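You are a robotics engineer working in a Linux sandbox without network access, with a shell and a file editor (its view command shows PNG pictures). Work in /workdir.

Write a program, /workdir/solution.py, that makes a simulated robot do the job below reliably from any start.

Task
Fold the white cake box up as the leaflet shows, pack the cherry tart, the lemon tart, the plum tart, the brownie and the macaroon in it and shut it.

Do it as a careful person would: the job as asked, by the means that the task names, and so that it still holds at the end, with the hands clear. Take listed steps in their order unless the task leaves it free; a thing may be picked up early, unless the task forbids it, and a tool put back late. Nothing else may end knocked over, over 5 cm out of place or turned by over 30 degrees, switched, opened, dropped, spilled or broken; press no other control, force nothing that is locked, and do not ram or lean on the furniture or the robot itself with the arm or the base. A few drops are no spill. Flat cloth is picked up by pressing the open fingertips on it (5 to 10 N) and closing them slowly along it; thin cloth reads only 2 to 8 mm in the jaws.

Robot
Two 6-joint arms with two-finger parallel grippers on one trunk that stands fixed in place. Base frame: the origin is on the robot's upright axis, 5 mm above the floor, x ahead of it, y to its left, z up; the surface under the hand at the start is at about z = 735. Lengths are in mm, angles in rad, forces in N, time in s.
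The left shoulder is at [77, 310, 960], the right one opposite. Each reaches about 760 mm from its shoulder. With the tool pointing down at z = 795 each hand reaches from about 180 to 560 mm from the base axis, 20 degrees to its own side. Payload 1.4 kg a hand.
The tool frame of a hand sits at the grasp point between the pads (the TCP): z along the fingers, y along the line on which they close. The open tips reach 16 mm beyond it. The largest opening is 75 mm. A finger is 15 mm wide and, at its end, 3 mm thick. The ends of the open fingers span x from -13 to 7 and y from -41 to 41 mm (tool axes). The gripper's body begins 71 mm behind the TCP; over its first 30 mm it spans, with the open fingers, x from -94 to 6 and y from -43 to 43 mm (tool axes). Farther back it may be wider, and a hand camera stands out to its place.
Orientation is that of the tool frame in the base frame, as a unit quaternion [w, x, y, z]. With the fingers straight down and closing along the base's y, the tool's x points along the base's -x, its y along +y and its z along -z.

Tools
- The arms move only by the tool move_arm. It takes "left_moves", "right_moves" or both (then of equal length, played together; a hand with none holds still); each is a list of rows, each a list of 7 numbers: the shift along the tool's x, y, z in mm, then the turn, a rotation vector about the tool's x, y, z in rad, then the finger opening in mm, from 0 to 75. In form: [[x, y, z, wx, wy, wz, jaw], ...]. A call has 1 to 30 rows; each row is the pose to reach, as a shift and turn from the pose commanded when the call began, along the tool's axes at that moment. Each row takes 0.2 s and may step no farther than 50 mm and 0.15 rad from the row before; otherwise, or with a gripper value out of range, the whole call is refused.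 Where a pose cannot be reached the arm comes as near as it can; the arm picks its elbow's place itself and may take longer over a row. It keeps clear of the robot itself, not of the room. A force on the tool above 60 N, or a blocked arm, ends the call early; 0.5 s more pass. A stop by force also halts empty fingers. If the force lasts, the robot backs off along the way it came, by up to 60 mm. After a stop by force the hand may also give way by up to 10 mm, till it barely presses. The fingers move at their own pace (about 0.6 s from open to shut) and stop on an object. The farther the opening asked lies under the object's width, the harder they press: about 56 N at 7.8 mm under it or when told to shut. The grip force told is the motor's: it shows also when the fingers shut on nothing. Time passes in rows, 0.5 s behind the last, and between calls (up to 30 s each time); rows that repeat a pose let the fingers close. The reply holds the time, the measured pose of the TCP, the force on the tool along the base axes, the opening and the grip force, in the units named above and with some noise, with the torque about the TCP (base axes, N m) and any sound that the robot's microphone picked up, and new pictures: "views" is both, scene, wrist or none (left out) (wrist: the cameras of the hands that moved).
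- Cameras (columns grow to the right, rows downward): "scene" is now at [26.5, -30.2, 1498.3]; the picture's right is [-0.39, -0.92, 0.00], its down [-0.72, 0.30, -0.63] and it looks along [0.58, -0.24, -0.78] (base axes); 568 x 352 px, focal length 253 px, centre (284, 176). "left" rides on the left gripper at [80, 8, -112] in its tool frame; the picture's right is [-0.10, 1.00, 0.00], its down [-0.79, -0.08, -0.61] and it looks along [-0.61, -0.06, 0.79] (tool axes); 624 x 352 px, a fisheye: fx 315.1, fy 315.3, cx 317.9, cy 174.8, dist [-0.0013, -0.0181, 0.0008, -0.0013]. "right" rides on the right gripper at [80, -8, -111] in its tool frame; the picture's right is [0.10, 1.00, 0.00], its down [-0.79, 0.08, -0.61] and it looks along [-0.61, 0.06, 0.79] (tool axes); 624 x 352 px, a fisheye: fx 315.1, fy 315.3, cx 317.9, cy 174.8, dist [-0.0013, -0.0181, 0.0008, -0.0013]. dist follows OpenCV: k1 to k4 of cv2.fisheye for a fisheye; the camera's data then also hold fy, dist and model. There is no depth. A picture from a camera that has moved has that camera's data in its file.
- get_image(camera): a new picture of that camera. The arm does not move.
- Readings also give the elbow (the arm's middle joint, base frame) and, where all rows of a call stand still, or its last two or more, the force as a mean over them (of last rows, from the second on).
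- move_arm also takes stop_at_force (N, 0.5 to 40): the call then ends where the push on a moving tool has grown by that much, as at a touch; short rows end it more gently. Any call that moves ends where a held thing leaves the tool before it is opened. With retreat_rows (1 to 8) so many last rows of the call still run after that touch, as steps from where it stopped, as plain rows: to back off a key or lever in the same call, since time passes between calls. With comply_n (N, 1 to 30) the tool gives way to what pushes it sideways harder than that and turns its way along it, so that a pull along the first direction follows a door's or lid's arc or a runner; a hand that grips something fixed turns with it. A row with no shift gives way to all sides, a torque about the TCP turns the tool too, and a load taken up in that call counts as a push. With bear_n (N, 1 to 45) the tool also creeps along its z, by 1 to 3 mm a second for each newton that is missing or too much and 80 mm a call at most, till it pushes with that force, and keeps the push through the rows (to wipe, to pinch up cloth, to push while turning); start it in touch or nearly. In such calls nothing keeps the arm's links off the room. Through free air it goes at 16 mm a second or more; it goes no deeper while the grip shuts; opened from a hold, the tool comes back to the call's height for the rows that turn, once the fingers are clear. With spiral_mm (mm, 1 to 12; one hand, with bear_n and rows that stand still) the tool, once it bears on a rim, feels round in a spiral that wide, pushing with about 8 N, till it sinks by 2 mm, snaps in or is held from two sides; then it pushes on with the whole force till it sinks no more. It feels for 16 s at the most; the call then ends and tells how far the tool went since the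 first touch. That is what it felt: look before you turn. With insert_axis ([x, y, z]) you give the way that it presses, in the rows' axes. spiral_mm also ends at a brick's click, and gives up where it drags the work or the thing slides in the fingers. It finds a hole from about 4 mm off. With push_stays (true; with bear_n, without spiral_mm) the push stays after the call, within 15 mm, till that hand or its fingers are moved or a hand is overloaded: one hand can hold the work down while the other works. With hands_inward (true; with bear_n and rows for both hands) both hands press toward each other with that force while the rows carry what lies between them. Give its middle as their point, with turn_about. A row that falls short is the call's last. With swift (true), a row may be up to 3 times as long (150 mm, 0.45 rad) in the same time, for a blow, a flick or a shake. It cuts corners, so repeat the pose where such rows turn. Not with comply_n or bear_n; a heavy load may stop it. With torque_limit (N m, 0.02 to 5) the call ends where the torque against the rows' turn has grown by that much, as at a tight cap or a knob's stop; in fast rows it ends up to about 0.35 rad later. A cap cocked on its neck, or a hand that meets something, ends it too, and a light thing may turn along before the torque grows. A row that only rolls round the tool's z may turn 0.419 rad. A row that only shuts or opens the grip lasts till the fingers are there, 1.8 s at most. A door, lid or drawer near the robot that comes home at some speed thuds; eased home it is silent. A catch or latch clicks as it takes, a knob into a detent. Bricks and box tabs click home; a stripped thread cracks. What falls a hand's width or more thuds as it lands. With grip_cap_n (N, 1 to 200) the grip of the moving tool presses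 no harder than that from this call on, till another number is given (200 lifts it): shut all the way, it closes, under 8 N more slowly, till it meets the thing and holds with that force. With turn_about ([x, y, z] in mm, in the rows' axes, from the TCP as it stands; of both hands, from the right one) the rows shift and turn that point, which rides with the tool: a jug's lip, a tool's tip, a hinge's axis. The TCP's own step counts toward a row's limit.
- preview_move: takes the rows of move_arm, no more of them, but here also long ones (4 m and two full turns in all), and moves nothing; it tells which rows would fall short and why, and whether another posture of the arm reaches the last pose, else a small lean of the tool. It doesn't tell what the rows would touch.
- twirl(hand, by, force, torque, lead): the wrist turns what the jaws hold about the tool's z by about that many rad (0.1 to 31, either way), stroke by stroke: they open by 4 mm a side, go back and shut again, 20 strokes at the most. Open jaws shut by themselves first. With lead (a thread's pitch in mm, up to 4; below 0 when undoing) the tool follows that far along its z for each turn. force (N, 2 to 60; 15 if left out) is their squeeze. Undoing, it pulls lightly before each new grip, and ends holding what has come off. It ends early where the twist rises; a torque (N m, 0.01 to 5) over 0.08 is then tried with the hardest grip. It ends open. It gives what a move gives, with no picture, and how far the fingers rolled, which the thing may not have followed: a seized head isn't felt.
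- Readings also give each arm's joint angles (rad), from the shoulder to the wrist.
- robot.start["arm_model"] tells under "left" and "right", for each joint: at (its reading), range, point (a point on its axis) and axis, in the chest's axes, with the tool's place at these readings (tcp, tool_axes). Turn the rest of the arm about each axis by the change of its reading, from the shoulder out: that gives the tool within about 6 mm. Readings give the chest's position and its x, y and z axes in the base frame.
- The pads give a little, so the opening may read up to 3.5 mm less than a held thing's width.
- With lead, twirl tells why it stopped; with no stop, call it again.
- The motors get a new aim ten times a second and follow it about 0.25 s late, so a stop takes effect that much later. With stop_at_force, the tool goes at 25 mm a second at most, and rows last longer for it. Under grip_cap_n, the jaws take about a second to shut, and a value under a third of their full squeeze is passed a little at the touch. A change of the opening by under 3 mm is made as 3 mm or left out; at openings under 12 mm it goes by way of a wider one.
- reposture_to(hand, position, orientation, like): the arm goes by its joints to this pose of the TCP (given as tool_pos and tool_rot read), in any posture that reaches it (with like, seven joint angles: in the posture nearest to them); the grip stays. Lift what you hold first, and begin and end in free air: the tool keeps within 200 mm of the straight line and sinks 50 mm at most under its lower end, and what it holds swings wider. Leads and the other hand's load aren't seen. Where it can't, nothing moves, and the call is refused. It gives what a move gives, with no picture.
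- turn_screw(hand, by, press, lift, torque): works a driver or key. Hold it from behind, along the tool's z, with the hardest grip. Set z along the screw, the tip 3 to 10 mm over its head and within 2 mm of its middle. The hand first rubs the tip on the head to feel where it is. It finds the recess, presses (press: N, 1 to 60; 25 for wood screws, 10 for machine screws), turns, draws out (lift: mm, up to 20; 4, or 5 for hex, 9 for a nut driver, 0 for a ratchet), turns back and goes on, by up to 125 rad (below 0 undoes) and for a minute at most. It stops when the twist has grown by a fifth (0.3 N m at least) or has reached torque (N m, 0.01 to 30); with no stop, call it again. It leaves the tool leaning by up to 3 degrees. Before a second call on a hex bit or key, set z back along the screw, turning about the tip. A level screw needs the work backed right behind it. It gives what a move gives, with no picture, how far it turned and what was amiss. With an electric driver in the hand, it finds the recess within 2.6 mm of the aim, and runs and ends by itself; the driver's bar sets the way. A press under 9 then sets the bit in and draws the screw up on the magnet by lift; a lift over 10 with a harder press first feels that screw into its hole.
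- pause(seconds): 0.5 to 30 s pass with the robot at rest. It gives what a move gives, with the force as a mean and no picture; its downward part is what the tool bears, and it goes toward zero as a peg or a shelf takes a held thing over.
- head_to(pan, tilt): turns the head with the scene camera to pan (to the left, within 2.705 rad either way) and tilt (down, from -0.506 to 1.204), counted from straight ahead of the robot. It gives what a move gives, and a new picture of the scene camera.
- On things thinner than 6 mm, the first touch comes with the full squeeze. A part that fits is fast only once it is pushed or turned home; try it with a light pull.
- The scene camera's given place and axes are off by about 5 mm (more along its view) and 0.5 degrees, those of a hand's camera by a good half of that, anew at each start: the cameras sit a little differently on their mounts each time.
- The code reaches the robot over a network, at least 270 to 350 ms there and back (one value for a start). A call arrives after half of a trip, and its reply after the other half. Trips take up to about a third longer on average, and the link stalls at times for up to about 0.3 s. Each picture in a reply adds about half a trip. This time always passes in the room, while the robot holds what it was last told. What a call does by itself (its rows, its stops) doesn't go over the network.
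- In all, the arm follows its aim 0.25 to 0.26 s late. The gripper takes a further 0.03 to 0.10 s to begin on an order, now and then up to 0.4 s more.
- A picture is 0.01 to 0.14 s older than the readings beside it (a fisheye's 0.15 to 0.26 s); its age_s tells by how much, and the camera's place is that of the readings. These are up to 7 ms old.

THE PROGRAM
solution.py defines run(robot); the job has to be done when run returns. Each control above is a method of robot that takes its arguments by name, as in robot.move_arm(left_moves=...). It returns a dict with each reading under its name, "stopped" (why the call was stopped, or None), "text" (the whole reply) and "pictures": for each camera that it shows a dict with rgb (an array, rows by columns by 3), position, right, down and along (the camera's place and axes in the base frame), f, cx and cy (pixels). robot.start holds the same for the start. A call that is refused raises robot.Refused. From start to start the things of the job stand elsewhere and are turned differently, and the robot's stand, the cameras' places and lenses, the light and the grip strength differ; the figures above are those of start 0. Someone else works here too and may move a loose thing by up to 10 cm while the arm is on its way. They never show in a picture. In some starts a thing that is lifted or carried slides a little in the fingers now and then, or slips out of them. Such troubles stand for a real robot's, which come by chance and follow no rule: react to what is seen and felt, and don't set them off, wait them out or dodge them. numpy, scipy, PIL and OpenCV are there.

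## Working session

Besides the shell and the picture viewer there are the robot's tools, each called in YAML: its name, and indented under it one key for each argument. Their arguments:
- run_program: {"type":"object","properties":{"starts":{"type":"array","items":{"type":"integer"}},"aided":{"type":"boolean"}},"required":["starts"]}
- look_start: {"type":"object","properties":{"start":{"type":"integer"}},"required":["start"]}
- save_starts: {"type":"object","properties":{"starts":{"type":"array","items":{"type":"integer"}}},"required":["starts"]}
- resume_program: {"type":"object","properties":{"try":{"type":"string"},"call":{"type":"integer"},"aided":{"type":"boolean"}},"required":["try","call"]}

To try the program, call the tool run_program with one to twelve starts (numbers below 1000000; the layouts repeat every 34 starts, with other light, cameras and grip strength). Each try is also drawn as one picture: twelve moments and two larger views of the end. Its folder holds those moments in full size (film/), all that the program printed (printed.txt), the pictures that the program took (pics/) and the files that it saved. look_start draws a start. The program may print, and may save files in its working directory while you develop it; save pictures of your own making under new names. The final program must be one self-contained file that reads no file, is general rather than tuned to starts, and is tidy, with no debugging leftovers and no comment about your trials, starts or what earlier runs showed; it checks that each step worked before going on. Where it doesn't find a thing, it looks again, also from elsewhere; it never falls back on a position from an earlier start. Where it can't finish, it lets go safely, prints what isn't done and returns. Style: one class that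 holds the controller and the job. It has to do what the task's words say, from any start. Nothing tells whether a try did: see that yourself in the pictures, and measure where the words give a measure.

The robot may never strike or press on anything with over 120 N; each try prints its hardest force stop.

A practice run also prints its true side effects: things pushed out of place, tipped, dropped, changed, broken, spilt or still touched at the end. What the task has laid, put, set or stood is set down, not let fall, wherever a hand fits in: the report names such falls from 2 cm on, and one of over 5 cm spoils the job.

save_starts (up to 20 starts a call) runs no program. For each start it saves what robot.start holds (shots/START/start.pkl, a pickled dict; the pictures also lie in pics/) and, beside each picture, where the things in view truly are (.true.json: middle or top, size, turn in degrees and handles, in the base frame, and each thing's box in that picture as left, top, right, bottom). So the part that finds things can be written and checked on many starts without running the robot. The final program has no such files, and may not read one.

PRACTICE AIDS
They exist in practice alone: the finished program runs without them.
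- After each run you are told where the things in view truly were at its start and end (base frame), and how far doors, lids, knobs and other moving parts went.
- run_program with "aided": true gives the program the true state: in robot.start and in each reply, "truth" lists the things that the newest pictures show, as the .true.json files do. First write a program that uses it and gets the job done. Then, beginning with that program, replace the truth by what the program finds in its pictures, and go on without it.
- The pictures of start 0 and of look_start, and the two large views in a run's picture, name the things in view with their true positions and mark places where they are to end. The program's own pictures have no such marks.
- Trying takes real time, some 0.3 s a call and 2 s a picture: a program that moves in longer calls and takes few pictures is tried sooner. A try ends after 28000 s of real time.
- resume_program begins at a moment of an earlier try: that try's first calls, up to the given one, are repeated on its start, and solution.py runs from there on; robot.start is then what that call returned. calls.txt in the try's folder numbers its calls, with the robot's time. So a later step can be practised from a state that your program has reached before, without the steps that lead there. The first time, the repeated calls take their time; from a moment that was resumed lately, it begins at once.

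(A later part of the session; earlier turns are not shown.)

```bash
cd /workdir/dev; cat p4_fold.py
```

```text
    # ------------------------------------------------------------------ placing fingers at a crease

    def crease(self, name, along=0.):
        """A frame on the underside of a panel's crease: x along it, y away from the parent, z up from the parent."""
        parent, point, away, _ = PANELS[name]
        R = np.array([[away[1], -away[0], 0], [*away, 0], UP]).T
        return self.box() @ self.panel_poses()[parent] @ pose(R, [*point, 0]) @ pose(p=[along, 0, 0])

    @staticmethod
    def fingertip(frame, stance, point, tilt, jaw, force=(0, 0), offset=0.):
        """The end of the fingers at a point (out, up) from a crease, exerting a force (out, up) there.

        The jaws close across the crease, and the tilt raises the outer finger. The offset tells how far
        outward from the middle of the jaws the point lies.
        """
        R = about([1, 0, 0], tilt)
        point, force = np.array([stance.along, *point]), frame[:3, 1:3] @ force
        M = (frame @ pose(R @ about([0, 1, 0], -stance.flip * stance.pitch), point + .1 * abs(stance.pitch) * R[:, 2])
             @ pose(np.diag([-stance.flip, stance.flip, -1.]), [0, -offset, 0]) @ pose(p=-TIP))
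        return Way(M, float(np.clip(jaw, 0, 75)), np.r_[force, np.cross(apply(frame, point) - M[:3, 3], force)])

    def astride(self, frame, stance, inset, tilt, jaw, height=0., press=0., share=0., shove=0.):
        """The inner fingertip on the card inside a crease, the outer one beyond it, where it bears a share of the press."""
        way = self.fingertip(frame, stance, (-inset - 2.5, CARD + height), tilt, jaw, (-shove, -press), -jaw / 2 - 2.5)
        return way._replace(push=way.push - np.r_[0, 0, 0, share * press * jaw * frame[:3, 0]])

    @staticmethod
    def stances(hands, alongs, pitches):
        """All stances of these kinds, those from early in each list first."""
        stances = [Stance(*kind) for kind in product(hands, (1, -1), alongs, pitches)]
        return sorted(stances, key=lambda s: 3 * hands.index(s.hand) + .7 * alongs.index(s.along) + 2 * pitches.index(s.pitch))

    def hover(self, hand, make, views='both'):
        """Brings a hand to the waypoint that make() gives and looks, till the box is seen to have stayed."""
        for _ in range(4):
            way = make()
            self.see(self.travel(hand, way.pose, way.jaw, hold=2, views=views, grip=200))
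            if np.linalg.norm(gap(way.pose, make().pose) * [1, 1, .3, 100, 100, 100]) < 15:
                return
        raise Trouble('the box keeps moving')

    # ------------------------------------------------------------------ bending a flap against a braced finger

    def profile(self, name):
        """Length and angle of a flap out to the corner that a finger takes; how far out and up the flap reaches."""
        poses = self.panel_poses()
        to_crease = inverse(self.crease(name)) @ self.box()
        chain = {'top': ('top', 'inner'), 'front': ('front', 'top', 'inner')}.get(name, (name,))
        ends = [apply(to_crease @ poses[part], [*(np.add(PANELS[part][1], LENGTH[part] * np.array(PANELS[part][2]))), CARD / 2])
                for part in chain]
        y, z = ends[int(name == 'top' or name == 'front' and self.angle(name) < FLAT)][1:] - [0, CARD / 2]
        return np.hypot(y, z), np.degrees(np.arctan2(z, y)), max(0., *(end[1] for end in ends)), max(end[2] for end in ends)

    @staticmethod
    def stroke(length, inset, start, target):
        """Tilts, jaw openings and flap angles of a stroke.

        The hand first rolls the flap up without sliding on its edge; if the flap is then steep enough
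        to slide, the jaws close on to the target.
        """
        def edge(angle, tilt):
            """The opening at which the outer finger touches the flap, and how far up the finger its edge lies."""
            root = polar(CARD / 2, angle - 90 - tilt) + polar(inset + 2.5, -tilt) + polar(CARD / 2, -90 - tilt)
            end = root + polar(length, angle - tilt)
            at_tip = root[0] + (end[0] - root[0]) * np.clip(-root[1] / (end[1] - root[1] + 1e-9), 0, 1)
            return max(end[0], at_tip if angle > 90 else 0) - 2.5, end[1]

        first = -np.degrees(np.arctan2(CARD, length + inset + 6)) if start < FLAT else 0.
        path, angle, grip = [], start, edge(start, first)[1]
        for tilt in np.linspace(first, TILT, 9):
            while angle < min(target, 88 + tilt) and edge(angle + .5, tilt)[1] <= grip:
                angle += .5
            path.append((tilt, edge(angle, tilt)[0], angle))
        if angle > STEEP:
            path += [(TILT, edge(step, TILT)[0], step) for step in np.linspace(angle, target, int(abs(target - angle) / 9) + 2)[1:]]
        return path

    def flap_stance(self, name):
        frame, points = self.crease(name), self.obstacles(box=False)

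        def room(stance):
            at = partial(self.astride, frame, stance, 36)
            ways = [self.astride(frame, stance, 22, HEEL, 75, press=PRESS, share=.5), at(TILT, 18, press=PRESS),
                    at(TILT, 60, press=PRESS), at(0, 75, 90 if name == 'front' else 75)]
            least = self.room(stance.hand, ways, points)
            return least + 12 * (least > 8 and not stance.pitch)

        alongs = {'side': (0, -25, 25, -50, 50), 'wing': (0, -25, 25), 'flap': (0, -25, 25)}.get(name[:4], (0,))
        if self.stubborn and name.startswith('side'):
            alongs = (111, -107) if name == 'sideR' else (-111, 107)
        return self.roomiest(self.stances(('right', 'left'), alongs, (0, 12, 22)), room)

    def side_stance(self, pick):
        """Of the sides still to be folded, the one that pick (max or min) takes by its room."""
        names = sorted(('sideR', 'sideL'), key=self.angle)
        plans = {name: self.flap_stance(name) for name in names[:1 + int(self.angle(names[1]) < 74)]}
        name = pick(sorted(plans, reverse=True), key=lambda each: min(plans[each][0], AMPLE))
        return plans[name][0], (name, plans[name][1])

    def level_on(self, hand, at, axis):
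        """Rolls a pressing hand from its outer fingertip towards the inner one. Returns the tilt at which both bear."""
        most = -np.inf
        for tilt in np.arange(HEEL, 1.5, .7):
            moment = axis @ self.move(**{hand: [at(tilt)]})[hand + '_moment']
            most = max(most, moment)
            if moment < most - .6:
                return tilt - .35
        return HEEL + 1 if most < 0 else -2.

    def approach(self, name, stance, target):
        """Brings a hand over a flap. Returns the stroke to make and the maker of its waypoints."""
        def plan():
            length, start, extent, height = self.profile(name)
            inset = min(48. if name == 'front' else 36., 68 - extent)
            at = partial(self.astride, self.crease(name), stance, inset)
            return at(0, 75, max(height + 20, 58)), self.stroke(length, inset, max(0., start), target + start - self.angle(name)), at

        off = np.linalg.norm(gap(self.goal[stance.hand].pose, plan()[0].pose) * [1, 1, .3, 100, 100, 100])
        if off > 25 or stance.hand in self.adrift:
            self.hover(stance.hand, lambda: plan()[0])
        return plan()

    def prise(self, name, stance, misses):
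        """Lifts a flat flap by friction on its edge, with the outer fingertip starting on the table. Returns as bend does.

        The top of the front wall is pinched gently, or the crease next to it would bend in its stead.
        """
        def bearable(press):
            way = at(HEEL, 75, press=press, share=.5)
            return self.off_trunk(hand, way) > 2 and (press <= PRESS + 6 or self.give(hand, self.joints(hand), way.push)[1] < .19)

        above, ((_, width, start), *path), at = self.approach(name, stance, 90)
        hand, gentle, spare = stance.hand, name == 'top', at.args[2] - 10
        pinch, gentle_pinch, most, shove = PRISES[misses]
        press = next((press for press in np.arange(most - 6 * gentle, PRESS, -3) if bearable(press)), PRESS)
        pressing, shove = partial(at, jaw=75, press=press, share=.5), shove - 3 * self.slippery
        self.move(**{hand: [above, at(HEEL, 75, 10), at(HEEL, 75, 2)._replace(speed=30), pressing(HEEL)]}, speed=100)
        first = self.level_on(hand, pressing, self.crease(name)[:3, 0])
        ways = [pressing(first + 6.5 * part, share=.5 - .2 * part, shove=shove * min(6 * part, 1))._replace(jaw=width - spare)
                for part in np.linspace(-.25, 1, 21).clip(0) ** 1.5]
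        path = [point for point in path if first + 7 < point[0] and (gentle or abs(stance.along) > 90 or point[0] < 17)]
        ways += [pressing(tilt, jaw=jaw, share=.35 * (1 - tilt / TILT), shove=shove)._replace(jaw=jaw - spare) for tilt, jaw, _ in path]
        self.move(**{hand: ways}, speed=20, grip=gentle_pinch if gentle else pinch)
        return path[-1][2] - start + self.angle(name), at

    def bend(self, name, stance, target):
        """One stroke on a flap that stands off the table; it stays held. Returns the angle planned and the maker of the waypoints."""
        above, ((_, width, start), *path), at = self.approach(name, stance, target)
        _, last_jaw, last_angle = path[-1]
        reached, low = last_angle - start + self.angle(name), name not in ('front', 'top') and start < 20
        through, spare = reached > target - 3, 9 + 9 * low
        ways = [above._replace(speed=100), at(0, 75, 5)._replace(speed=100), at(0, 75, -1)._replace(speed=30), at(0, 75, press=PRESS),
                *[at(0, width, press=PRESS)._replace(jaw=width - spare)] * 5]
        for tilt, jaw, angle in path:
            pinch = jaw - spare * (angle < last_angle - 5 or not through)
            way = at(tilt, jaw, press=PRESS, shove=-1.5 * self.slippery)
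            ways.append(way._replace(jaw=float(np.clip(pinch, last_jaw * through, 75))))
        self.move(**{stance.hand: ways}, speed=45 - 15 * low, hold=8 if through else 1, grip=8 if name == 'top' else 13 + 2 * low)
        return reached, at

    def unbend(self, hand, at, height):
        """Lets a bent flap go, rises and takes pictures."""
        jaw, tilt = self.reading[hand + '_gripper_width'], np.degrees(np.linalg.norm(gap(at(0, 75).pose, self.goal[hand].pose)[3:]))
        ways = [at(tilt - 4, min(jaw + 15, 75), press=PRESS), at(tilt / 2, min(max(jaw + 15, 65), 75), press=PRESS / 2),
                at(0, 75, press=8), at(0, 75, 3), at(0, 75, height)]
        return self.move(**{hand: ways}, speed=90, hold=2, grip=200, views='both')

    def fold_flap(self, name, stance):
        """Strokes a flap till it is seen to rest steeply enough. Once the card has slid on the table, the strokes hold it back."""
        target, wanted, enough = FOLDS[name.rstrip('RL')]
        self.calibrate(stance.hand)
        self.park(OTHER[stance.hand])
        misses = 0
        for _ in range(18):
            before = self.angle(name)
            if before >= (enough if misses else wanted) or misses == len(PRISES):
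                break
            if name != 'front' and before < FLAT + 9 * (misses > 0):
                reached, at = self.prise(name, stance, misses)
            else:
                reached, at = self.bend(name, stance, target)
            drift = gap(self.tool(stance.hand), self.goal[stance.hand].pose)[:3] @ self.crease(name)[:3, 1]
            self.slippery |= drift > 20 and not misses
            reply = self.unbend(stance.hand, at, 90 if name == 'front' else 65)
            self.loosen(**{name: (max(before, SET * (min(reached, 150) - FLEX)), 8)})
            self.see(reply, name, highest=self.angle(name) + 16)
            misses = (misses + 1) * (self.angle(name) < before + 2)
            if self.juts_out():
                break
        if self.angle(name) < enough:
            raise Trouble('a flap springs back too far')

    # ------------------------------------------------------------------ holding the card down

    def holding(self, hold, height=0., press=0.):
        """Both open fingertips on the card, or at a height above it."""
        frame = self.box() @ pose(about(UP, hold.heading), [hold.u, hold.v, CARD])
        return self.fingertip(frame, Stance(hold.hand, -1, 0, hold.pitch), (0, height), 0, 75, (0, -press))

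    def hold_down(self, hold):
        at = partial(self.holding, hold)
        self.hover(hold.hand, lambda: at(65))
        self.move(**{hold.hand: [at(65), at(6), at(-1)._replace(speed=30), at(0, PRESS)]}, speed=100, hold=1)

    def lift_off(self, hand):
        """Stops pressing, opens the jaws if they grip, and parks the hand."""
        way, width = self.goal[hand], self.reading[hand + '_gripper_width']
        jaw = min(width + 18, 75.) if width > 3 else way.jaw
        if way.push.any() or jaw > way.jaw + 3:
            self.move(**{hand: [way._replace(jaw=jaw), way._replace(jaw=jaw, push=way.push / 6), Way(way.pose, jaw)]}, hold=1)
        self.park(hand)

    # ------------------------------------------------------------------ the ears

    def ear_ways(self, name, stance):
        """The back of the inner finger hooks the ear round, the jaws pinch it to its side wall and let it go."""
        side = PANELS[name][0]
        frame, sense = self.crease(side), -np.prod(np.sign(PANELS[name][1]))
        flare = LENGTH[side] * np.cos(np.radians(np.clip(self.angle(side), 75, 90)))

        def at(inner, outer, beyond, height=12):
            return self.astride(frame, stance._replace(along=sense * (83.2 + beyond)), inner, 0, inner + outer, height)

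        pinch = 6.5 if name.startswith('bear') else 22.5
        end = 36 + .6 * stance.pitch if stance.flip == sense else 52 - .3 * stance.pitch
        path = finer([(-17 - flare, 29 + flare, end), (2 - flare, 10 + flare, end), (16, 10 + flare, end - 6),
                      (28, 10 + flare, end - 21), (33, 9 + flare, 5), (28, 4, -18), (pinch, 1.5, -28)], 3)
        away = finer([path[-1], (30, 2, -24), (52, 2, -20)], 3)
        return (at(*path[0], 62), [at(*point) for point in path],
                [at(*point) for point in away] + [at(52, 16, -20), at(52, 16, -20, 62), at(37, 38, 5, 75)])

    def ear_stances(self, name):
        """A stance at the ear for one hand, and a hold on the card for the other."""
        points, ways, holds = self.obstacles(box=False), {}, {}
        aside = -45 * np.sign(PANELS[name][1][0])
        places = {'left': (-60, -115) if name.startswith('bear') else (-162,),
                  'right': (190,) if name.startswith('bear') else (60, 115)}
        for hand, heading in zip(HANDS, (-90, 90)):
            options = [Hold(hand, u, v, heading + turn, pitch)
                       for pitch, u, v, turn in product((38, 25), (0, aside), places[hand], (0, -30, 30)) if v > -160 or not turn]
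            holds[OTHER[hand]] = options
        alone, chosen = {}, {}

        def hold_room(stance, hold):
            held = self.holding(hold, 0, PRESS)
            if hold not in alone:
                alone[hold] = self.room(hold.hand, [held, self.holding(hold, 65)], points)
            return min(alone[hold], self.room(stance.hand, ways[stance], points, held) - 8) if alone[hold] > 0 else alone[hold]

        def room(stance):
            above, sweep, away = self.ear_ways(name, stance)
            ways[stance] = [away[-3], away[-1], *sweep[::6], above]
            least = self.room(stance.hand, ways[stance], points)
            if least > 0:
                least, chosen[stance] = self.roomiest(holds[stance.hand], partial(hold_room, stance))
            return least

        least, stance = self.roomiest(self.stances(('right', 'left'), [0], (20, 30, 10)), room)
        return least, (chosen.get(stance), stance)

    def fold_ear(self, name, choice):
        hold, stance = choice
        hand, enough = stance.hand, 85 if name.startswith('bear') else 66
        for each in HANDS:
            self.calibrate(each)
        self.park(hand)
        self.hold_down(hold)
        for _ in range(3):
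            if self.angle(name) < enough:
                self.hover(hand, lambda: self.ear_ways(name, stance)[0])
                above, sweep, away = self.ear_ways(name, stance)
                self.move(**{hand: [above] + sweep}, speed=60, hold=5, grip=10)
                reply = self.move(**{hand: away}, speed=80, hold=2, grip=200, views='both')
                self.loosen(**{name: (enough + 8, 8)})
                self.see(reply, PANELS[name][0], name)
        if self.angle(name) < enough:
            raise Trouble('an ear springs back too far')
        self.park(hand)
        self.lift_off(hold.hand)

    # ------------------------------------------------------------------ the front wall

    def roll_ways(self, stance):
        """With the outer fingertip braced at the front wall's foot, the inner one levels the inner wall and rolls it over."""
        frame = self.crease('front')

        def at(lean, jaw, foot=(4, 0), force=(0, 0)):
            return self.fingertip(frame, stance, foot, -lean, jaw, force, jaw / 2 + 2.5)

        level = [at(62, 60, (32, 8)), at(62, 60, (8, 1)), at(62, 60, force=(-5, -8)),
                 *(at(*point, force=(-12, -12)) for point in finer([(62, 60), (51, 57), (42, 60)], 3)), at(42, 60, force=(-8, -20))]
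        path = finer([(42, 60), (35, 54), (30, 47), (26, 39), (22, 31), (17, 23)], 3)
        return at(56, 60, (62, 40)), level, [at(*point, force=(-5, -30)) for point in path]

    def upright(self, stance):
        """The room and the stance for the same hand when it stands upright over the front wall."""
        return self.roomiest([stance._replace(pitch=stance.pitch + more) for more in (0, 8, 16, 24)], lambda option: min(
            self.ease(stance.hand, self.fingertip(self.crease('front'), option, (-4, z), 0, 40)) for z in (4, 70)))

    def roll_stances(self):
        """Stances of the hand that holds the front wall up and of the one that rolls the inner wall over.

        Where the holder's fingers widen towards a side wall, it has to lean well away from that.
        """
        frame, points = self.crease('front'), self.obstacles(box=False)

        def room(pair):
            holder, roller = pair
            at = partial(self.astride, frame, holder, 34)
            held = at(TILT + 4, 52, press=PRESS)
            least = self.room(holder.hand, [held, at(0, 75, press=PRESS), at(0, 75, 90)], points)
            if least < 0:
                return least
            above, level, roll = self.roll_ways(roller)
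            return min(least, self.room(roller.hand, [above, *level[:2], *roll[::5]], points, held), self.upright(roller)[0])

        return self.roomiest([(holder, roller) for roller in self.stances(['left'], (45, -45), (0, 12, 24))
                              for holder in self.stances(['right'], [-50 * np.sign(roller.along)], (12, 22, 8))
                              if holder.pitch > 8 or holder.flip * holder.along < 0], room)

    def level_inner_wall(self, holder, roller):
        """Brings the rolling hand on to the wall that the other holds up. The box gives way a little, as both hands feel."""
        above = self.roll_ways(roller)[0]
        self.see(self.travel(roller.hand, above.pose, above.jaw, hold=2, views='both'), 'top')
        above, level, _ = self.roll_ways(roller)
        pivot = apply(self.tool(holder.hand), TIP)
        self.move(**{roller.hand: [above] + level}, speed=60, hold=1)
        shift = apply(self.tool(holder.hand), TIP) - pivot
        tips = apply(self.tool(roller.hand), TIP + np.outer([-.5, .5], [0, level[-1].jaw, 0])) - shift
        turn = min(0., apply(inverse(self.crease('front')), tips)[:, 1].max()) / (roller.along - holder.along)
        self.x[PLACE] = *(pivot + shift + rotation(turn * UP) @ (self.x[:3] - pivot))[:2], self.x[5] + turn

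    def roll_down(self, holder, roller):
        """One hand holds the front wall up while the other rolls the inner wall down over the ears, and stays there."""
        hand = roller.hand
        self.park(hand)
        _, held = self.bend('front', holder, FOLDS['front'][0])
        self.loosen(front=(81, 3), fearR=(93, 6), fearL=(93, 6))
        self.level_inner_wall(holder, roller); rep(self,'left','front',*WATCH)
        _, level, roll = self.roll_ways(roller)
        held = partial(self.astride, self.crease('front'), *held.args[1:])
        back = partial(self.astride, self.crease('front'), holder, 48, TILT)
        self.move(**{holder.hand: [held(TILT, 66, press=PRESS), held(TILT, 66, press=3), held(TILT, 70, 2), back(75, 2),
                                   back(75, press=PRESS), back(60, press=PRESS)]}, speed=50, hold=2, grip=10); rep(self,'left','front',*WATCH)
        for _ in range(3):
            self.move(**{hand: roll}, speed=45, hold=3, grip=40); rep(self,'left','front',*WATCH)
            if self.reading[hand + '_gripper_width'] < roll[-1].jaw + 6:
                break
            undo = [way._replace(push=way.push / 5) for way in roll[-1:] * 3 + roll[::-2]]
            self.move(**{hand: undo + level[-2:]}, speed=45, hold=3); rep(self,'left','front',*WATCH)
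        else:
            self.move(**{hand: level[::-1]}, speed=60)
            raise Trouble('the inner wall jams on the ears')
        self.hold_middle(holder, roller)

    def hold_middle(self, holder, roller):
        """The holding hand lets the front wall go and holds the floor down in its middle, out of the other hand's way."""
        back, middle = (partial(self.astride, self.crease('front'), holder, inset, TILT, 75) for inset in (48, 95))
        ways = [*[back(press=PRESS)] * 3, back(press=6), back(4), back(20), middle(20), middle(-1)._replace(speed=40), middle(press=14)]
        rolled = self.goal[roller.hand]
        self.move(**{roller.hand: [rolled._replace(push=rolled.push / 3)], holder.hand: ways}, speed=80); rep(self,'left','front',*WATCH)
        self.loosen(**LOCKED)

    def squeeze_home(self, stance):
        """The jaws squeeze and rock the double wall till its tabs are over their slots, then ease off and let them sink in.

        The fingertips stay well above the floor, or the inner one would get caught in a slot.
        """
        def at(height, tilt, jaw, press=0., out=-3.4):
            return self.fingertip(frame, stance, (out, height), tilt, jaw, (0, -press))

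        hand, frame = stance.hand, self.crease('front')
        for height in range(16, 46, 5):
            self.move(**{hand: [at(height, -2, 32, out=-12)]}, speed=70, hold=1); rep(self,'left','front',*WATCH)
            if apply(inverse(frame) @ self.tool(hand), TIP)[2] > 13:
                break
        for _ in range(4):
            self.move(**{hand: [at(15, -2, 0)]}, speed=70, hold=6, grip=200); rep(self,'left','front',*WATCH)
            for _ in range(3):
                if self.reading[hand + '_gripper_width'] > 9.5:
                    rocking = ((-7, 5), (-7, 5), (0, 15), (10, 20), (10, 20), (10, 20), (0, 5))
                    ways = [at(15, tilt, 0, press) for tilt, press in rocking]
                    self.move(**{hand: [way for way in ways if self.solve(hand, way.pose, leeway=.1) is not None]}, speed=45, hold=1); rep(self,'left','front',*WATCH)
            for jaw, press in ((0, 3), (13, 0)):
                if self.clicks < 2:
                    self.move(**{hand: [at(14, 1, 0, press), at(14, 1, jaw, press)]}, hold=4, grip=1); rep(self,'left','front',*WATCH)
            if self.clicks > 1:
                break
        ways = [*[at(14, 0, 13)] * 2, *[at(14, 0, 75)] * 5, at(70, 0, 75)]
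        self.see(self.move(**{hand: ways}, speed=80, hold=2, grip=9, views='both'), 'front', 'inner'); rep(self,'left','front',*WATCH)

    def press_home(self):
        """Both open fingertips press on the top of the double wall, over its tabs, if a hand has room for that."""
        def room(option):
            return self.room(option.hand, [self.holding(option, 42, 15), self.holding(option, 75)], points)

        points = self.obstacles(box=False)
        least, hold = self.roomiest([Hold(hand, 0, -80, heading, pitch)
                                     for pitch, hand, heading in product((0, 12, 24), HANDS, (90, -90))], room)
        if least > 0:
            self.park(OTHER[hold.hand])
            self.hover(hold.hand, lambda: self.holding(hold, 75))
            ways = [self.holding(hold, 75)]
            for v in (-79, -83, -75):
                at = partial(self.holding, hold._replace(v=v))
                ways += [at(52), at(42)._replace(speed=30), *[at(42, 17)] * 4, at(42), at(55)]
            self.move(**{hold.hand: ways + ways[:1]}, speed=80); rep(self,hold.hand,'front',*WATCH)

    def double_wall(self, pair):
        """Rolls the inner wall down, if it is not, and locks its tabs in the floor."""
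        def over(height):
            return self.fingertip(self.crease('front'), stance, (-12, height), 0, 50)

        holder, roller = pair
        stance = self.upright(roller)[1]
        if self.clicks < 2:
            if self.angle('front') + self.angle('top') + self.angle('inner') > 245:
                self.park(holder.hand)
                self.hover(roller.hand, lambda: over(70))
                self.move(**{roller.hand: [over(70), over(16)]}, speed=80)
            else:
                self.roll_down(holder, roller)
            self.squeeze_home(stance)
            self.park(roller.hand)
            self.lift_off(holder.hand)
        if self.clicks or self.angle('front') > 80:
            self.press_home()
        if self.clicks < 2:
            raise Trouble('the tabs did not click home')
        self.loosen(**LOCKED)
        self.rims = self.rim_points(locked=True)

    # ------------------------------------------------------------------ the back wall

    def raise_ways(self, wing, stance):
        """A hand takes the lid by a wing, swings it up about the back crease, lets it back to where it rests and leaves."""
        hinge, frame = self.crease('back'), self.crease(wing)

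        def at(angle, lift=0., jaw=0., height=11.):
            swung = hinge @ pose(about([1, 0, 0], max(0., angle - self.angle('back')))) @ inverse(hinge) @ frame
            return self.fingertip(swung, stance, (0, height), 0, jaw, (0, lift))

        swing = finer([(0, 0), (12, 7), (28, 7), (56, 4), (85, 4), (85, 4), (60, 2), (35, 0)], 3)
        return [at(0, 0, 40, 62), at(0, 0, 40), *[at(0)] * 8], [at(*point) for point in swing], [*[at(35, 0, 36)] * 4, at(35, 0, 36, 70)]

    def raise_stances(self):
        """A hold on the floor for the left hand, and a wing with a stance at it for the right one."""
        points, chosen = self.obstacles(box=False), {}

        def room(option):
            take, swing, leave = self.raise_ways(*option)
            least = self.room('right', [take[0], *swing[::6], leave[-1]], points)
            if least > 0:
                aside = -30 * np.sign(PANELS[option[0]][1][0])
                holds = [Hold('left', aside, v, heading, pitch) for v in (40, 25) for pitch in (30, 38) for heading in (-90, -75, -60, -120)]
                own, chosen[option] = self.roomiest(holds, lambda hold: self.room(
                    'left', [self.holding(hold, 0, PRESS)], points, swing[12]) if self.ease('left', self.holding(hold, 65)) > 0 else -1)
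                least = min(least, own)
            return least

        options = [(wing, Stance('right', -side, along * side, -backward))
                   for backward, along in product((33, 24), (9, 30)) for wing, side in (('wingR', 1), ('wingL', -1))]
        least, option = self.roomiest(options, room)
        return least, (chosen.get(option), option)

    def raise_back(self, choice):
        hold, option = choice
        self.park('right')
        self.hold_down(hold)
        self.hover('right', lambda: self.raise_ways(*option)[0][0])
        take, swing, leave = self.raise_ways(*option)
        self.move(right=take + swing, speed=60, grip=30)
        reply = self.move(right=leave, speed=80, hold=2, grip=200, views='both')
        self.loosen(back=(35, 8))
        self.see(reply, 'back')
        if self.angle('back') + self.angle('lid') < 27:
            raise Trouble('the back wall did not come up')
        self.park('right')
        self.lift_off('left')
```

```bash
cd /workdir/dev; cat p1_arm.py
```

```text
class CakeBoxPacker:
    def __init__(self, robot):
        self.robot = robot
        self.reading = dict(robot.start)
        self.chest = np.array([0, 0, robot.start['chest position'][2]])
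        self.mount = {hand: np.zeros(3) for hand in HANDS}
        self.x = np.zeros(35 + len(NAMES))
        offsets = [.015, .025, .025, .035, .035, .05]
        self.P = np.diag(np.r_[[300, 300, 12, .001, .001, 2], offsets, SLACK_SD, offsets, SLACK_SD,
                               [5, 5, 7, .009, .009, .009], [.01] * (len(NAMES) - 1)] ** 2)
        self.x[[*PLACE, 2]] = *WORKPLACE, 740.
        self.aim, self.goal = {}, {}
        for hand in HANDS:
            self.aim[hand], self.goal[hand] = self.joints(hand), Way(self.tool(hand), 75.)
        self.rims = self.rim_points()
        self.skin = self.skin_points()
        self.hulls = [ConvexHull(part).equations for part in [FINGER] + BODY]
        self.scenery = {}
        self.table = self.free = np.full(GRID.shape[:2], 100, np.float32)
        self.calibrated, self.adrift = set(), set()
        self.board = np.zeros(GRID.shape[:2], bool)
        self.white, self.loose, self.packed = {}, {}, {}
        self.clicks = self.failures = 0
        self.slippery = self.stubborn = False

    # ------------------------------------------------------------------ kinematics

    def forward(self, hand, q):
        """The tool's pose at these joint angles, the Jacobian, and a point on each joint's axis."""
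        R, t = np.eye(3), self.chest
        points, axes = np.empty((6, 3)), np.empty((6, 3))
        for i in range(6):
            points[i], axes[i] = R @ AXIS_POINTS[i] + t, R @ AXES[i]
            R = R @ rotation(AXES[i] * q[i])
            t = points[i] - R @ AXIS_POINTS[i]
        mirror = MIRROR[hand]
        tool = mirror @ pose(R, t) @ TOOL @ mirror
        points, axes = apply(mirror, points), apply(mirror, axes) * mirror[1, 1]
        return tool, np.vstack([np.cross(axes, tool[:3, 3] - points).T, axes.T]), points

    def solve(self, hand, target, leeway=0.):
        """The joint readings that truly put the tool at the target; None if there are none."""
        M = MIRROR[hand] @ nudged(target, -self.x[SLACK[hand]]) @ MIRROR[hand] @ inverse(TOOL)
        wrist = apply(M, AXIS_POINTS[5]) - self.chest - AXIS_POINTS[0]
        swing = np.arctan2(wrist[1], wrist[0])
        R = rotation(-swing * UP) @ M[:3, :3]
        pitch, bend, roll = np.arctan2(R[0, 1], R[2, 1]), np.arccos(np.clip(R[1, 1], -1, 1)), np.arctan2(R[1, 0], -R[1, 2])
        pitch = (pitch + np.pi / 2) % (2 * np.pi) - np.pi / 2
        out, up = np.hypot(*wrist[:2]) - 20 - 74 * np.sin(pitch), wrist[2] - 74 * np.cos(pitch)
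        upper, fore, kink = 264., np.hypot(60, 245), np.arctan2(60, 245)
        cosine = (out ** 2 + up ** 2 - upper ** 2 - fore ** 2) / (2 * upper * fore)
        if abs(cosine) > 1:
            return None
        elbow = np.arccos(cosine)
        shoulder = np.arctan2(out, up) - np.arctan2(fore * np.sin(elbow), upper + fore * cosine)
        q = np.array([swing, shoulder, elbow + kink, pitch - shoulder - elbow - kink, bend, roll]) - self.x[OFFSETS[hand]]
        return q if np.all((q > SPAN[0] - leeway) & (q < SPAN[1] + leeway)) else None

    def joints(self, hand):
        return np.delete(self.reading[hand + '_joint angles'], 2)

    def read_tool(self, hand):
        return pose(self.forward(hand, self.joints(hand))[0][:3, :3], self.reading[hand + '_tool_pos'])

    def tool(self, hand, x=None):
        """Where the tool truly is, as far as the filter knows."""
        x = self.x if x is None else x
        q = self.joints(hand)
        bent = gap(self.forward(hand, q)[0], self.forward(hand, q + x[OFFSETS[hand]])[0])
        return nudged(nudged(self.read_tool(hand), bent), x[SLACK[hand]])

    # ------------------------------------------------------------------ motion

    def call(self, name, **arguments):
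        before = {hand: self.read_tool(hand) for hand in HANDS}
        reply = getattr(self.robot, name)(**arguments)
        self.reading.update(reply)
        self.clicks += sum(line.count('click') for line in reply['text'].splitlines() if line.startswith('heard'))
        for hand in HANDS:
            moved = gap(before[hand], self.read_tool(hand))
            keep = np.exp(-np.linalg.norm(moved[:3]) / 200 - np.linalg.norm(moved[3:]))
            part = SLACK[hand]
            self.x[part] *= keep
            self.P[part] *= keep
            self.P[:, part] *= keep
            self.P[part, part] += np.diag((1 - keep ** 2) * SLACK_SD ** 2)
        return reply

    def rows(self, hand, ways, speed):
        """Waypoints cut into steps of one row each."""
        rows, here = [], self.goal[hand]
        for way in ways:
            way = way._replace(jaw=here.jaw if way.jaw is None else way.jaw)
            twist, stride = gap(here.pose, way.pose), .2 * (way.speed or speed)
            count = int(np.ceil(max(np.linalg.norm(twist[:3]) / min(stride, 40), np.abs(way.push - here.push)[:3].max() / 8,
                                    np.linalg.norm(twist[3:]) / min(.12, stride / 120), 1)))
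            rows += [Way(nudged(here.pose, twist * share), way.jaw, here.push + (way.push - here.push) * share)
                     for share in np.arange(1, count + 1) / count]
            here = way
        return rows

    def give(self, hand, q, push):
        """How far the soft joints give under a push."""
        return push @ self.forward(hand, q)[1] / STIFFNESS if push.any() else np.zeros(6)

    def sprung(self, hand, q, push):
        """The command under which the joints rest at q and exert the push, or as much of it as they may."""
        give = self.give(hand, q, push)
        return q + give * MOST_GIVE / max(MOST_GIVE, *np.abs(give))

    def aims(self, hand, rows):
        """The joint angles to command for the rows, each joint led by its friction."""
        aims, at, lead = [], self.joints(hand), 0.
        for row in rows:
            q = self.solve(hand, row.pose, leeway=.1)
            if q is None:
                raise Trouble(f'the {hand} arm cannot reach a pose')
            want = np.clip((q - at) / .003, -1, 1)
            lead = np.where(np.abs(want) > .1, want, .6 * lead)
            at = np.clip(at, q + (lead - 1) * JOINT_LAG, q + (lead + 1) * JOINT_LAG)
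            aims.append(self.sprung(hand, q, row.push) + lead * JOINT_LAG)
        return np.clip(aims, SPAN[0] + .004, SPAN[1] - .004)

    def note_halt(self, hands):
        """After a stop the robot commands the hands to where they are."""
        for hand in hands:
            self.aim[hand], self.goal[hand] = self.joints(hand), Way(self.tool(hand), self.goal[hand].jaw)
            self.adrift.add(hand)

    def move(self, speed=200., hold=0, views=None, grip=None, slips=4, **ways):
        """Takes one or both hands through their waypoints, and holds the last for some rows.

        The robot stops when the card slides out of a grip; the move is then taken up again, so many times at most.
        """
        rows = {hand: self.rows(hand, way, speed) for hand, way in ways.items()}
        count = max(map(len, rows.values())) + hold
        rows = {hand: own + own[-1:] * (count - len(own)) for hand, own in rows.items()}
        aims = {hand: np.vstack([self.aim[hand], self.aims(hand, own)]) for hand, own in rows.items()}
        poses = {hand: [self.forward(hand, q)[0] for q in own] for hand, own in aims.items()}
        places = [0.]
        for k in range(count):
            size = np.max([np.linalg.norm(gap(own[k], own[k + 1]).reshape(2, 3), axis=1) / [48, .144] for own in poses.values()])
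            places += list(np.linspace(k, k + 1, int(size) + 2)[1:])
        for first in range(1, len(places), 30):
            part = places[first:first + 30]
            arguments = {'views': views} if views and part[-1] == count else {}
            if grip:
                arguments['grip_cap_n'] = grip
            sent = {hand: np.transpose([np.interp(part, range(count + 1), own) for own in aims[hand].T]) for hand in rows}
            for hand in rows:
                back = inverse(self.forward(hand, self.aim[hand])[0])
                moves = [back @ self.forward(hand, q)[0] for q in sent[hand]]
                arguments[hand + '_moves'] = [[*map(float, M[:3, 3]), *map(float, rotvec(M[:3, :3])),
                                               float(rows[hand][int(np.ceil(place)) - 1].jaw)] for M, place in zip(moves, part)]
            reply = self.call('move_arm', **arguments)
            for hand in rows:
                self.aim[hand], self.goal[hand] = sent[hand][-1], rows[hand][int(np.ceil(part[-1])) - 1]
            if reply['stopped'] or 'out of reach' in reply['text']:
                rest = {hand: [way] for hand, way in self.goal.items() if way.push.any()}
                self.note_halt(HANDS if reply['stopped'] else rows)
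                slip = re.search(r'row (\d+).*left the tool', reply['stopped'] or '')
                if not (slip and slips):
                    raise Trouble(f"a move ended early ({reply['stopped'] or 'out of reach'})")
                done = min(int(part[int(slip[1]) - 1]), count - 1)
                return self.move(speed, 0, views, grip, slips - 1, **rest | {hand: own[done:] for hand, own in rows.items()})
        return reply

    # ------------------------------------------------------------------ keeping clear

    @staticmethod
    def skin_points():
        """Points all over the flat blank, for each panel."""
        skin = {}
        for name, (_, _, _, outline) in PANELS.items():
            low, high = np.min(outline, 0) + .5, np.max(outline, 0) - .5
            grid = np.stack(np.meshgrid(*(np.linspace(a, b, int((b - a) / 11) + 2) for a, b in zip(low, high))), -1)
            grid = grid.reshape(-1, 2)[inside(outline, grid.reshape(-1, 2))]
            skin[name] = np.c_[grid, np.full(len(grid), CARD / 2)]
        return skin

    def box_points(self, x=None):
        box = self.box(x)
        return np.vstack([apply(box @ M, self.skin[name]) for name, M in self.panel_poses(x).items()])

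    def arm_points(self, hand, way=None):
        """Points all over a hand and points along its arm's links: as they are now, or at a waypoint."""
        q = self.joints(hand) if way is None else self.solve(hand, way.pose, leeway=.1)
        tool, _, joints = self.forward(hand, q + self.x[OFFSETS[hand]])
        finger = FILLED[0] + [0, (way or self.goal[hand]).jaw / 2, 0]
        return (apply(tool, np.vstack([finger, finger * [1, -1, 1], *FILLED[1:]])),
                np.linspace(joints[1:4], joints[2:5], 6).reshape(-1, 3))

    def off_trunk(self, hand, way):
        """How far from the trunk the hand is commanded at a waypoint."""
        q = self.solve(hand, way.pose, leeway=.1)
        if q is None:
            return -1000.
        x, y, z = (apply(self.forward(hand, self.sprung(hand, q, way.push))[0], np.vstack(self.hand_parts(way.jaw))) - self.chest).T
        return np.max([x - 178, np.minimum(z + 50, x - 110), np.abs(y) - 470], 0).min()

    def clearance(self, hand, way, points, other=None):
        """How far a hand and its arm stay from the points, the trunk and the other arm (at a waypoint, if given)."""
        to_trunk = self.off_trunk(hand, way)
        if to_trunk < -100:
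            return to_trunk
        other_parts, other_links = self.arm_points(OTHER[hand], other)
        local = apply(inverse(way.pose), np.vstack([points, other_parts]))
        local = local[np.abs(local - [0, 0, -87]).max(1) < 170]
        finger = np.c_[local[:, 0], np.abs(local[:, 1]) - way.jaw / 2, local[:, 2]]
        room = [(own @ hull[:, :3].T + hull[:, 3]).max(1).min(initial=60)
                for own, hull in zip([finger] + [local] * len(BODY), self.hulls)]
        parts, links = self.arm_points(hand, way)
        high = points[points[:, 2] > links[:, 2].min() - 110]
        room += [cdist(links, high).min(initial=110) - 50, cdist(links, other_links).min() - 100,
                 cdist(links, other_parts).min() - 55, cdist(parts, other_links).min() - 55]
        return min(to_trunk, *room)

    def ease(self, hand, way):
        """How far a waypoint lies inside the arm's reach, roughly in mm."""
        q = self.solve(hand, way.pose)
        if q is None:
            return -1000.
        both = np.array([q, self.sprung(hand, q, way.push)])
        to_stretch = 516 * (1 - np.cos((both[:, 2].min() - .24) / 2))
        to_stops = np.minimum(both - SPAN[0], SPAN[1] - both) - [.03, .03, .03, .03, .08, .03]
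        return min(1.5 * (to_stretch - 2), 300 * to_stops.min(), 23 + 130 * (MOST_GIVE - np.abs(self.give(hand, q, way.push)).max()))

    def room(self, hand, ways, points, other=None):
        """The least ease and clearance along waypoints, and table under the fingertips where they press down.

        The other hand is taken to be parked, or at the waypoint given.
        """
        least = 1000.
        for way in ways:
            least = min(least, self.ease(hand, way))
            if way.push[2] < -10:
                tips = apply(way.pose, TIP + np.outer([-.5, .5], [0, way.jaw, 0]))
                least = min(least, sample(self.table, cells(tips)[None]).min())
            if least < 0:
                return least
        for way in ways:
            least = min(least, self.clearance(hand, way, points, other or PARKED[OTHER[hand]]))
            if least < 0:
                break
        return least

    def roomiest(self, options, room):
        """The first option with ample room (a later one after failures), else the one with the most: its room and itself."""
        best, ample = (-1000., None), 0
        for option in options:
            own = room(option)
            if own > min(best[0], AMPLE):
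                best = (own, option)
            ample += own > AMPLE
            if ample > self.failures:
                break
        return best

    def obstacles(self, box=True):
        points = np.vstack([np.zeros((0, 3)), *self.scenery.values(), *([self.box_points(), self.contents()] if box else [])])
        return points[points[:, 2] > self.x[2] + 6]

    def lifted(self, hand, M, height):
        """The pose raised, and drawn in towards the shoulder as far as its reach needs."""
        inward = unit((SHOULDER[hand] - M[:3, 3]) * [1, 1, 0])
        for shift in (0, 1, -1, 2, -2, 3, 4, 6):
            raised = pose(p=height * (UP + shift * inward / 8)) @ M
            if not height or self.ease(hand, Way(raised)) > 0:
                return raised
        return None

    def route(self, hand, target, jaw):
        """Waypoints up, across and down to the target that keep as clear of everything as can be."""
        here, points, routes = self.goal[hand], self.obstacles(), []
        for level in self.x[2] + np.array([45, 90, 140, 200, 260, 320]):
            ends = [self.lifted(hand, M, max(0., level - M[2, 3])) for M in (here.pose, target)]
            a, b = (None if M is None else self.solve(hand, M, leeway=.1) for M in ends)
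            if a is None or b is None:
                continue
            across = [Way(nudged(self.forward(hand, q + self.x[OFFSETS[hand]])[0], self.x[SLACK[hand]]), jaw)
                      for q in np.linspace(a, b, int(np.abs(b - a).max() / .08) + 2)]
            lowest = min(apply(way.pose, np.vstack(self.hand_parts(jaw)))[:, 2].min() for way in across) - self.x[2]
            room = min(lowest, *(self.clearance(hand, way, points) for way in across))
            routes.append((room, [Way(ends[0], here.jaw), *across[1:], Way(target, jaw, speed=120)]))
            if room > 18:
                break
        room, ways = max(routes, key=lambda route: route[0], default=(-1, None))
        if room < 0:
            raise Trouble(f'there is no clear way for the {hand} hand')
        return ways

    def travel(self, hand, target, jaw, **options):
        """Takes a hand to a pose in free air. After a stop, which shifts the arm's command, that is set anew there."""
        ways = self.route(hand, target, jaw)
        if hand in self.adrift:
            self.move(**{hand: ways})
            tool, ways = self.forward(hand, self.aim[hand])[0], ways[-1:]
            self.call('reposture_to', hand=hand, position=tool[:3, 3].tolist(), like=np.insert(self.aim[hand], 2, 0).tolist(),
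                      orientation=np.roll(Rotation.from_matrix(tool[:3, :3]).as_quat(), 1).tolist())
            self.adrift.remove(hand)
        return self.move(**{hand: ways}, **options)

    def park(self, *hands):
        for hand in hands:
            if hand in self.adrift or np.abs(gap(self.goal[hand].pose, PARKED[hand].pose)).max() > .01:
                self.travel(hand, PARKED[hand].pose, 75., grip=200)

    @staticmethod
    def downward(hand, point, roll=0., lean=0.):
        """Axes of a hand over a point: its camera turned by roll from the shoulder's side, its fingers leaning away."""
        out = unit((point - SHOULDER[hand]) * [1, 1, 0])
        across = np.cross(UP, out)
        return about(across, -lean) @ about(UP, roll) @ np.array([-out, across, -UP]).T

    def vantage(self, hand, point, distance, rolls=(0, 40, -40, 80, -80)):
        """A clear pose from which the hand's camera sees the point, just above the fingertips."""
        points = self.obstacles()
        for lean in (0, 15, -15, 30, 45, 58):
            for roll in rolls:
                R = self.downward(hand, point, roll, lean)
                M = pose(R, point - R @ ([80, 0, -112] + distance * unit([-.52, 0, 1])))
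                if self.room(hand, [Way(M, 75.)], points) > 12:
                    return M
        raise Trouble(f'the {hand} camera cannot be brought to look at a place')
```

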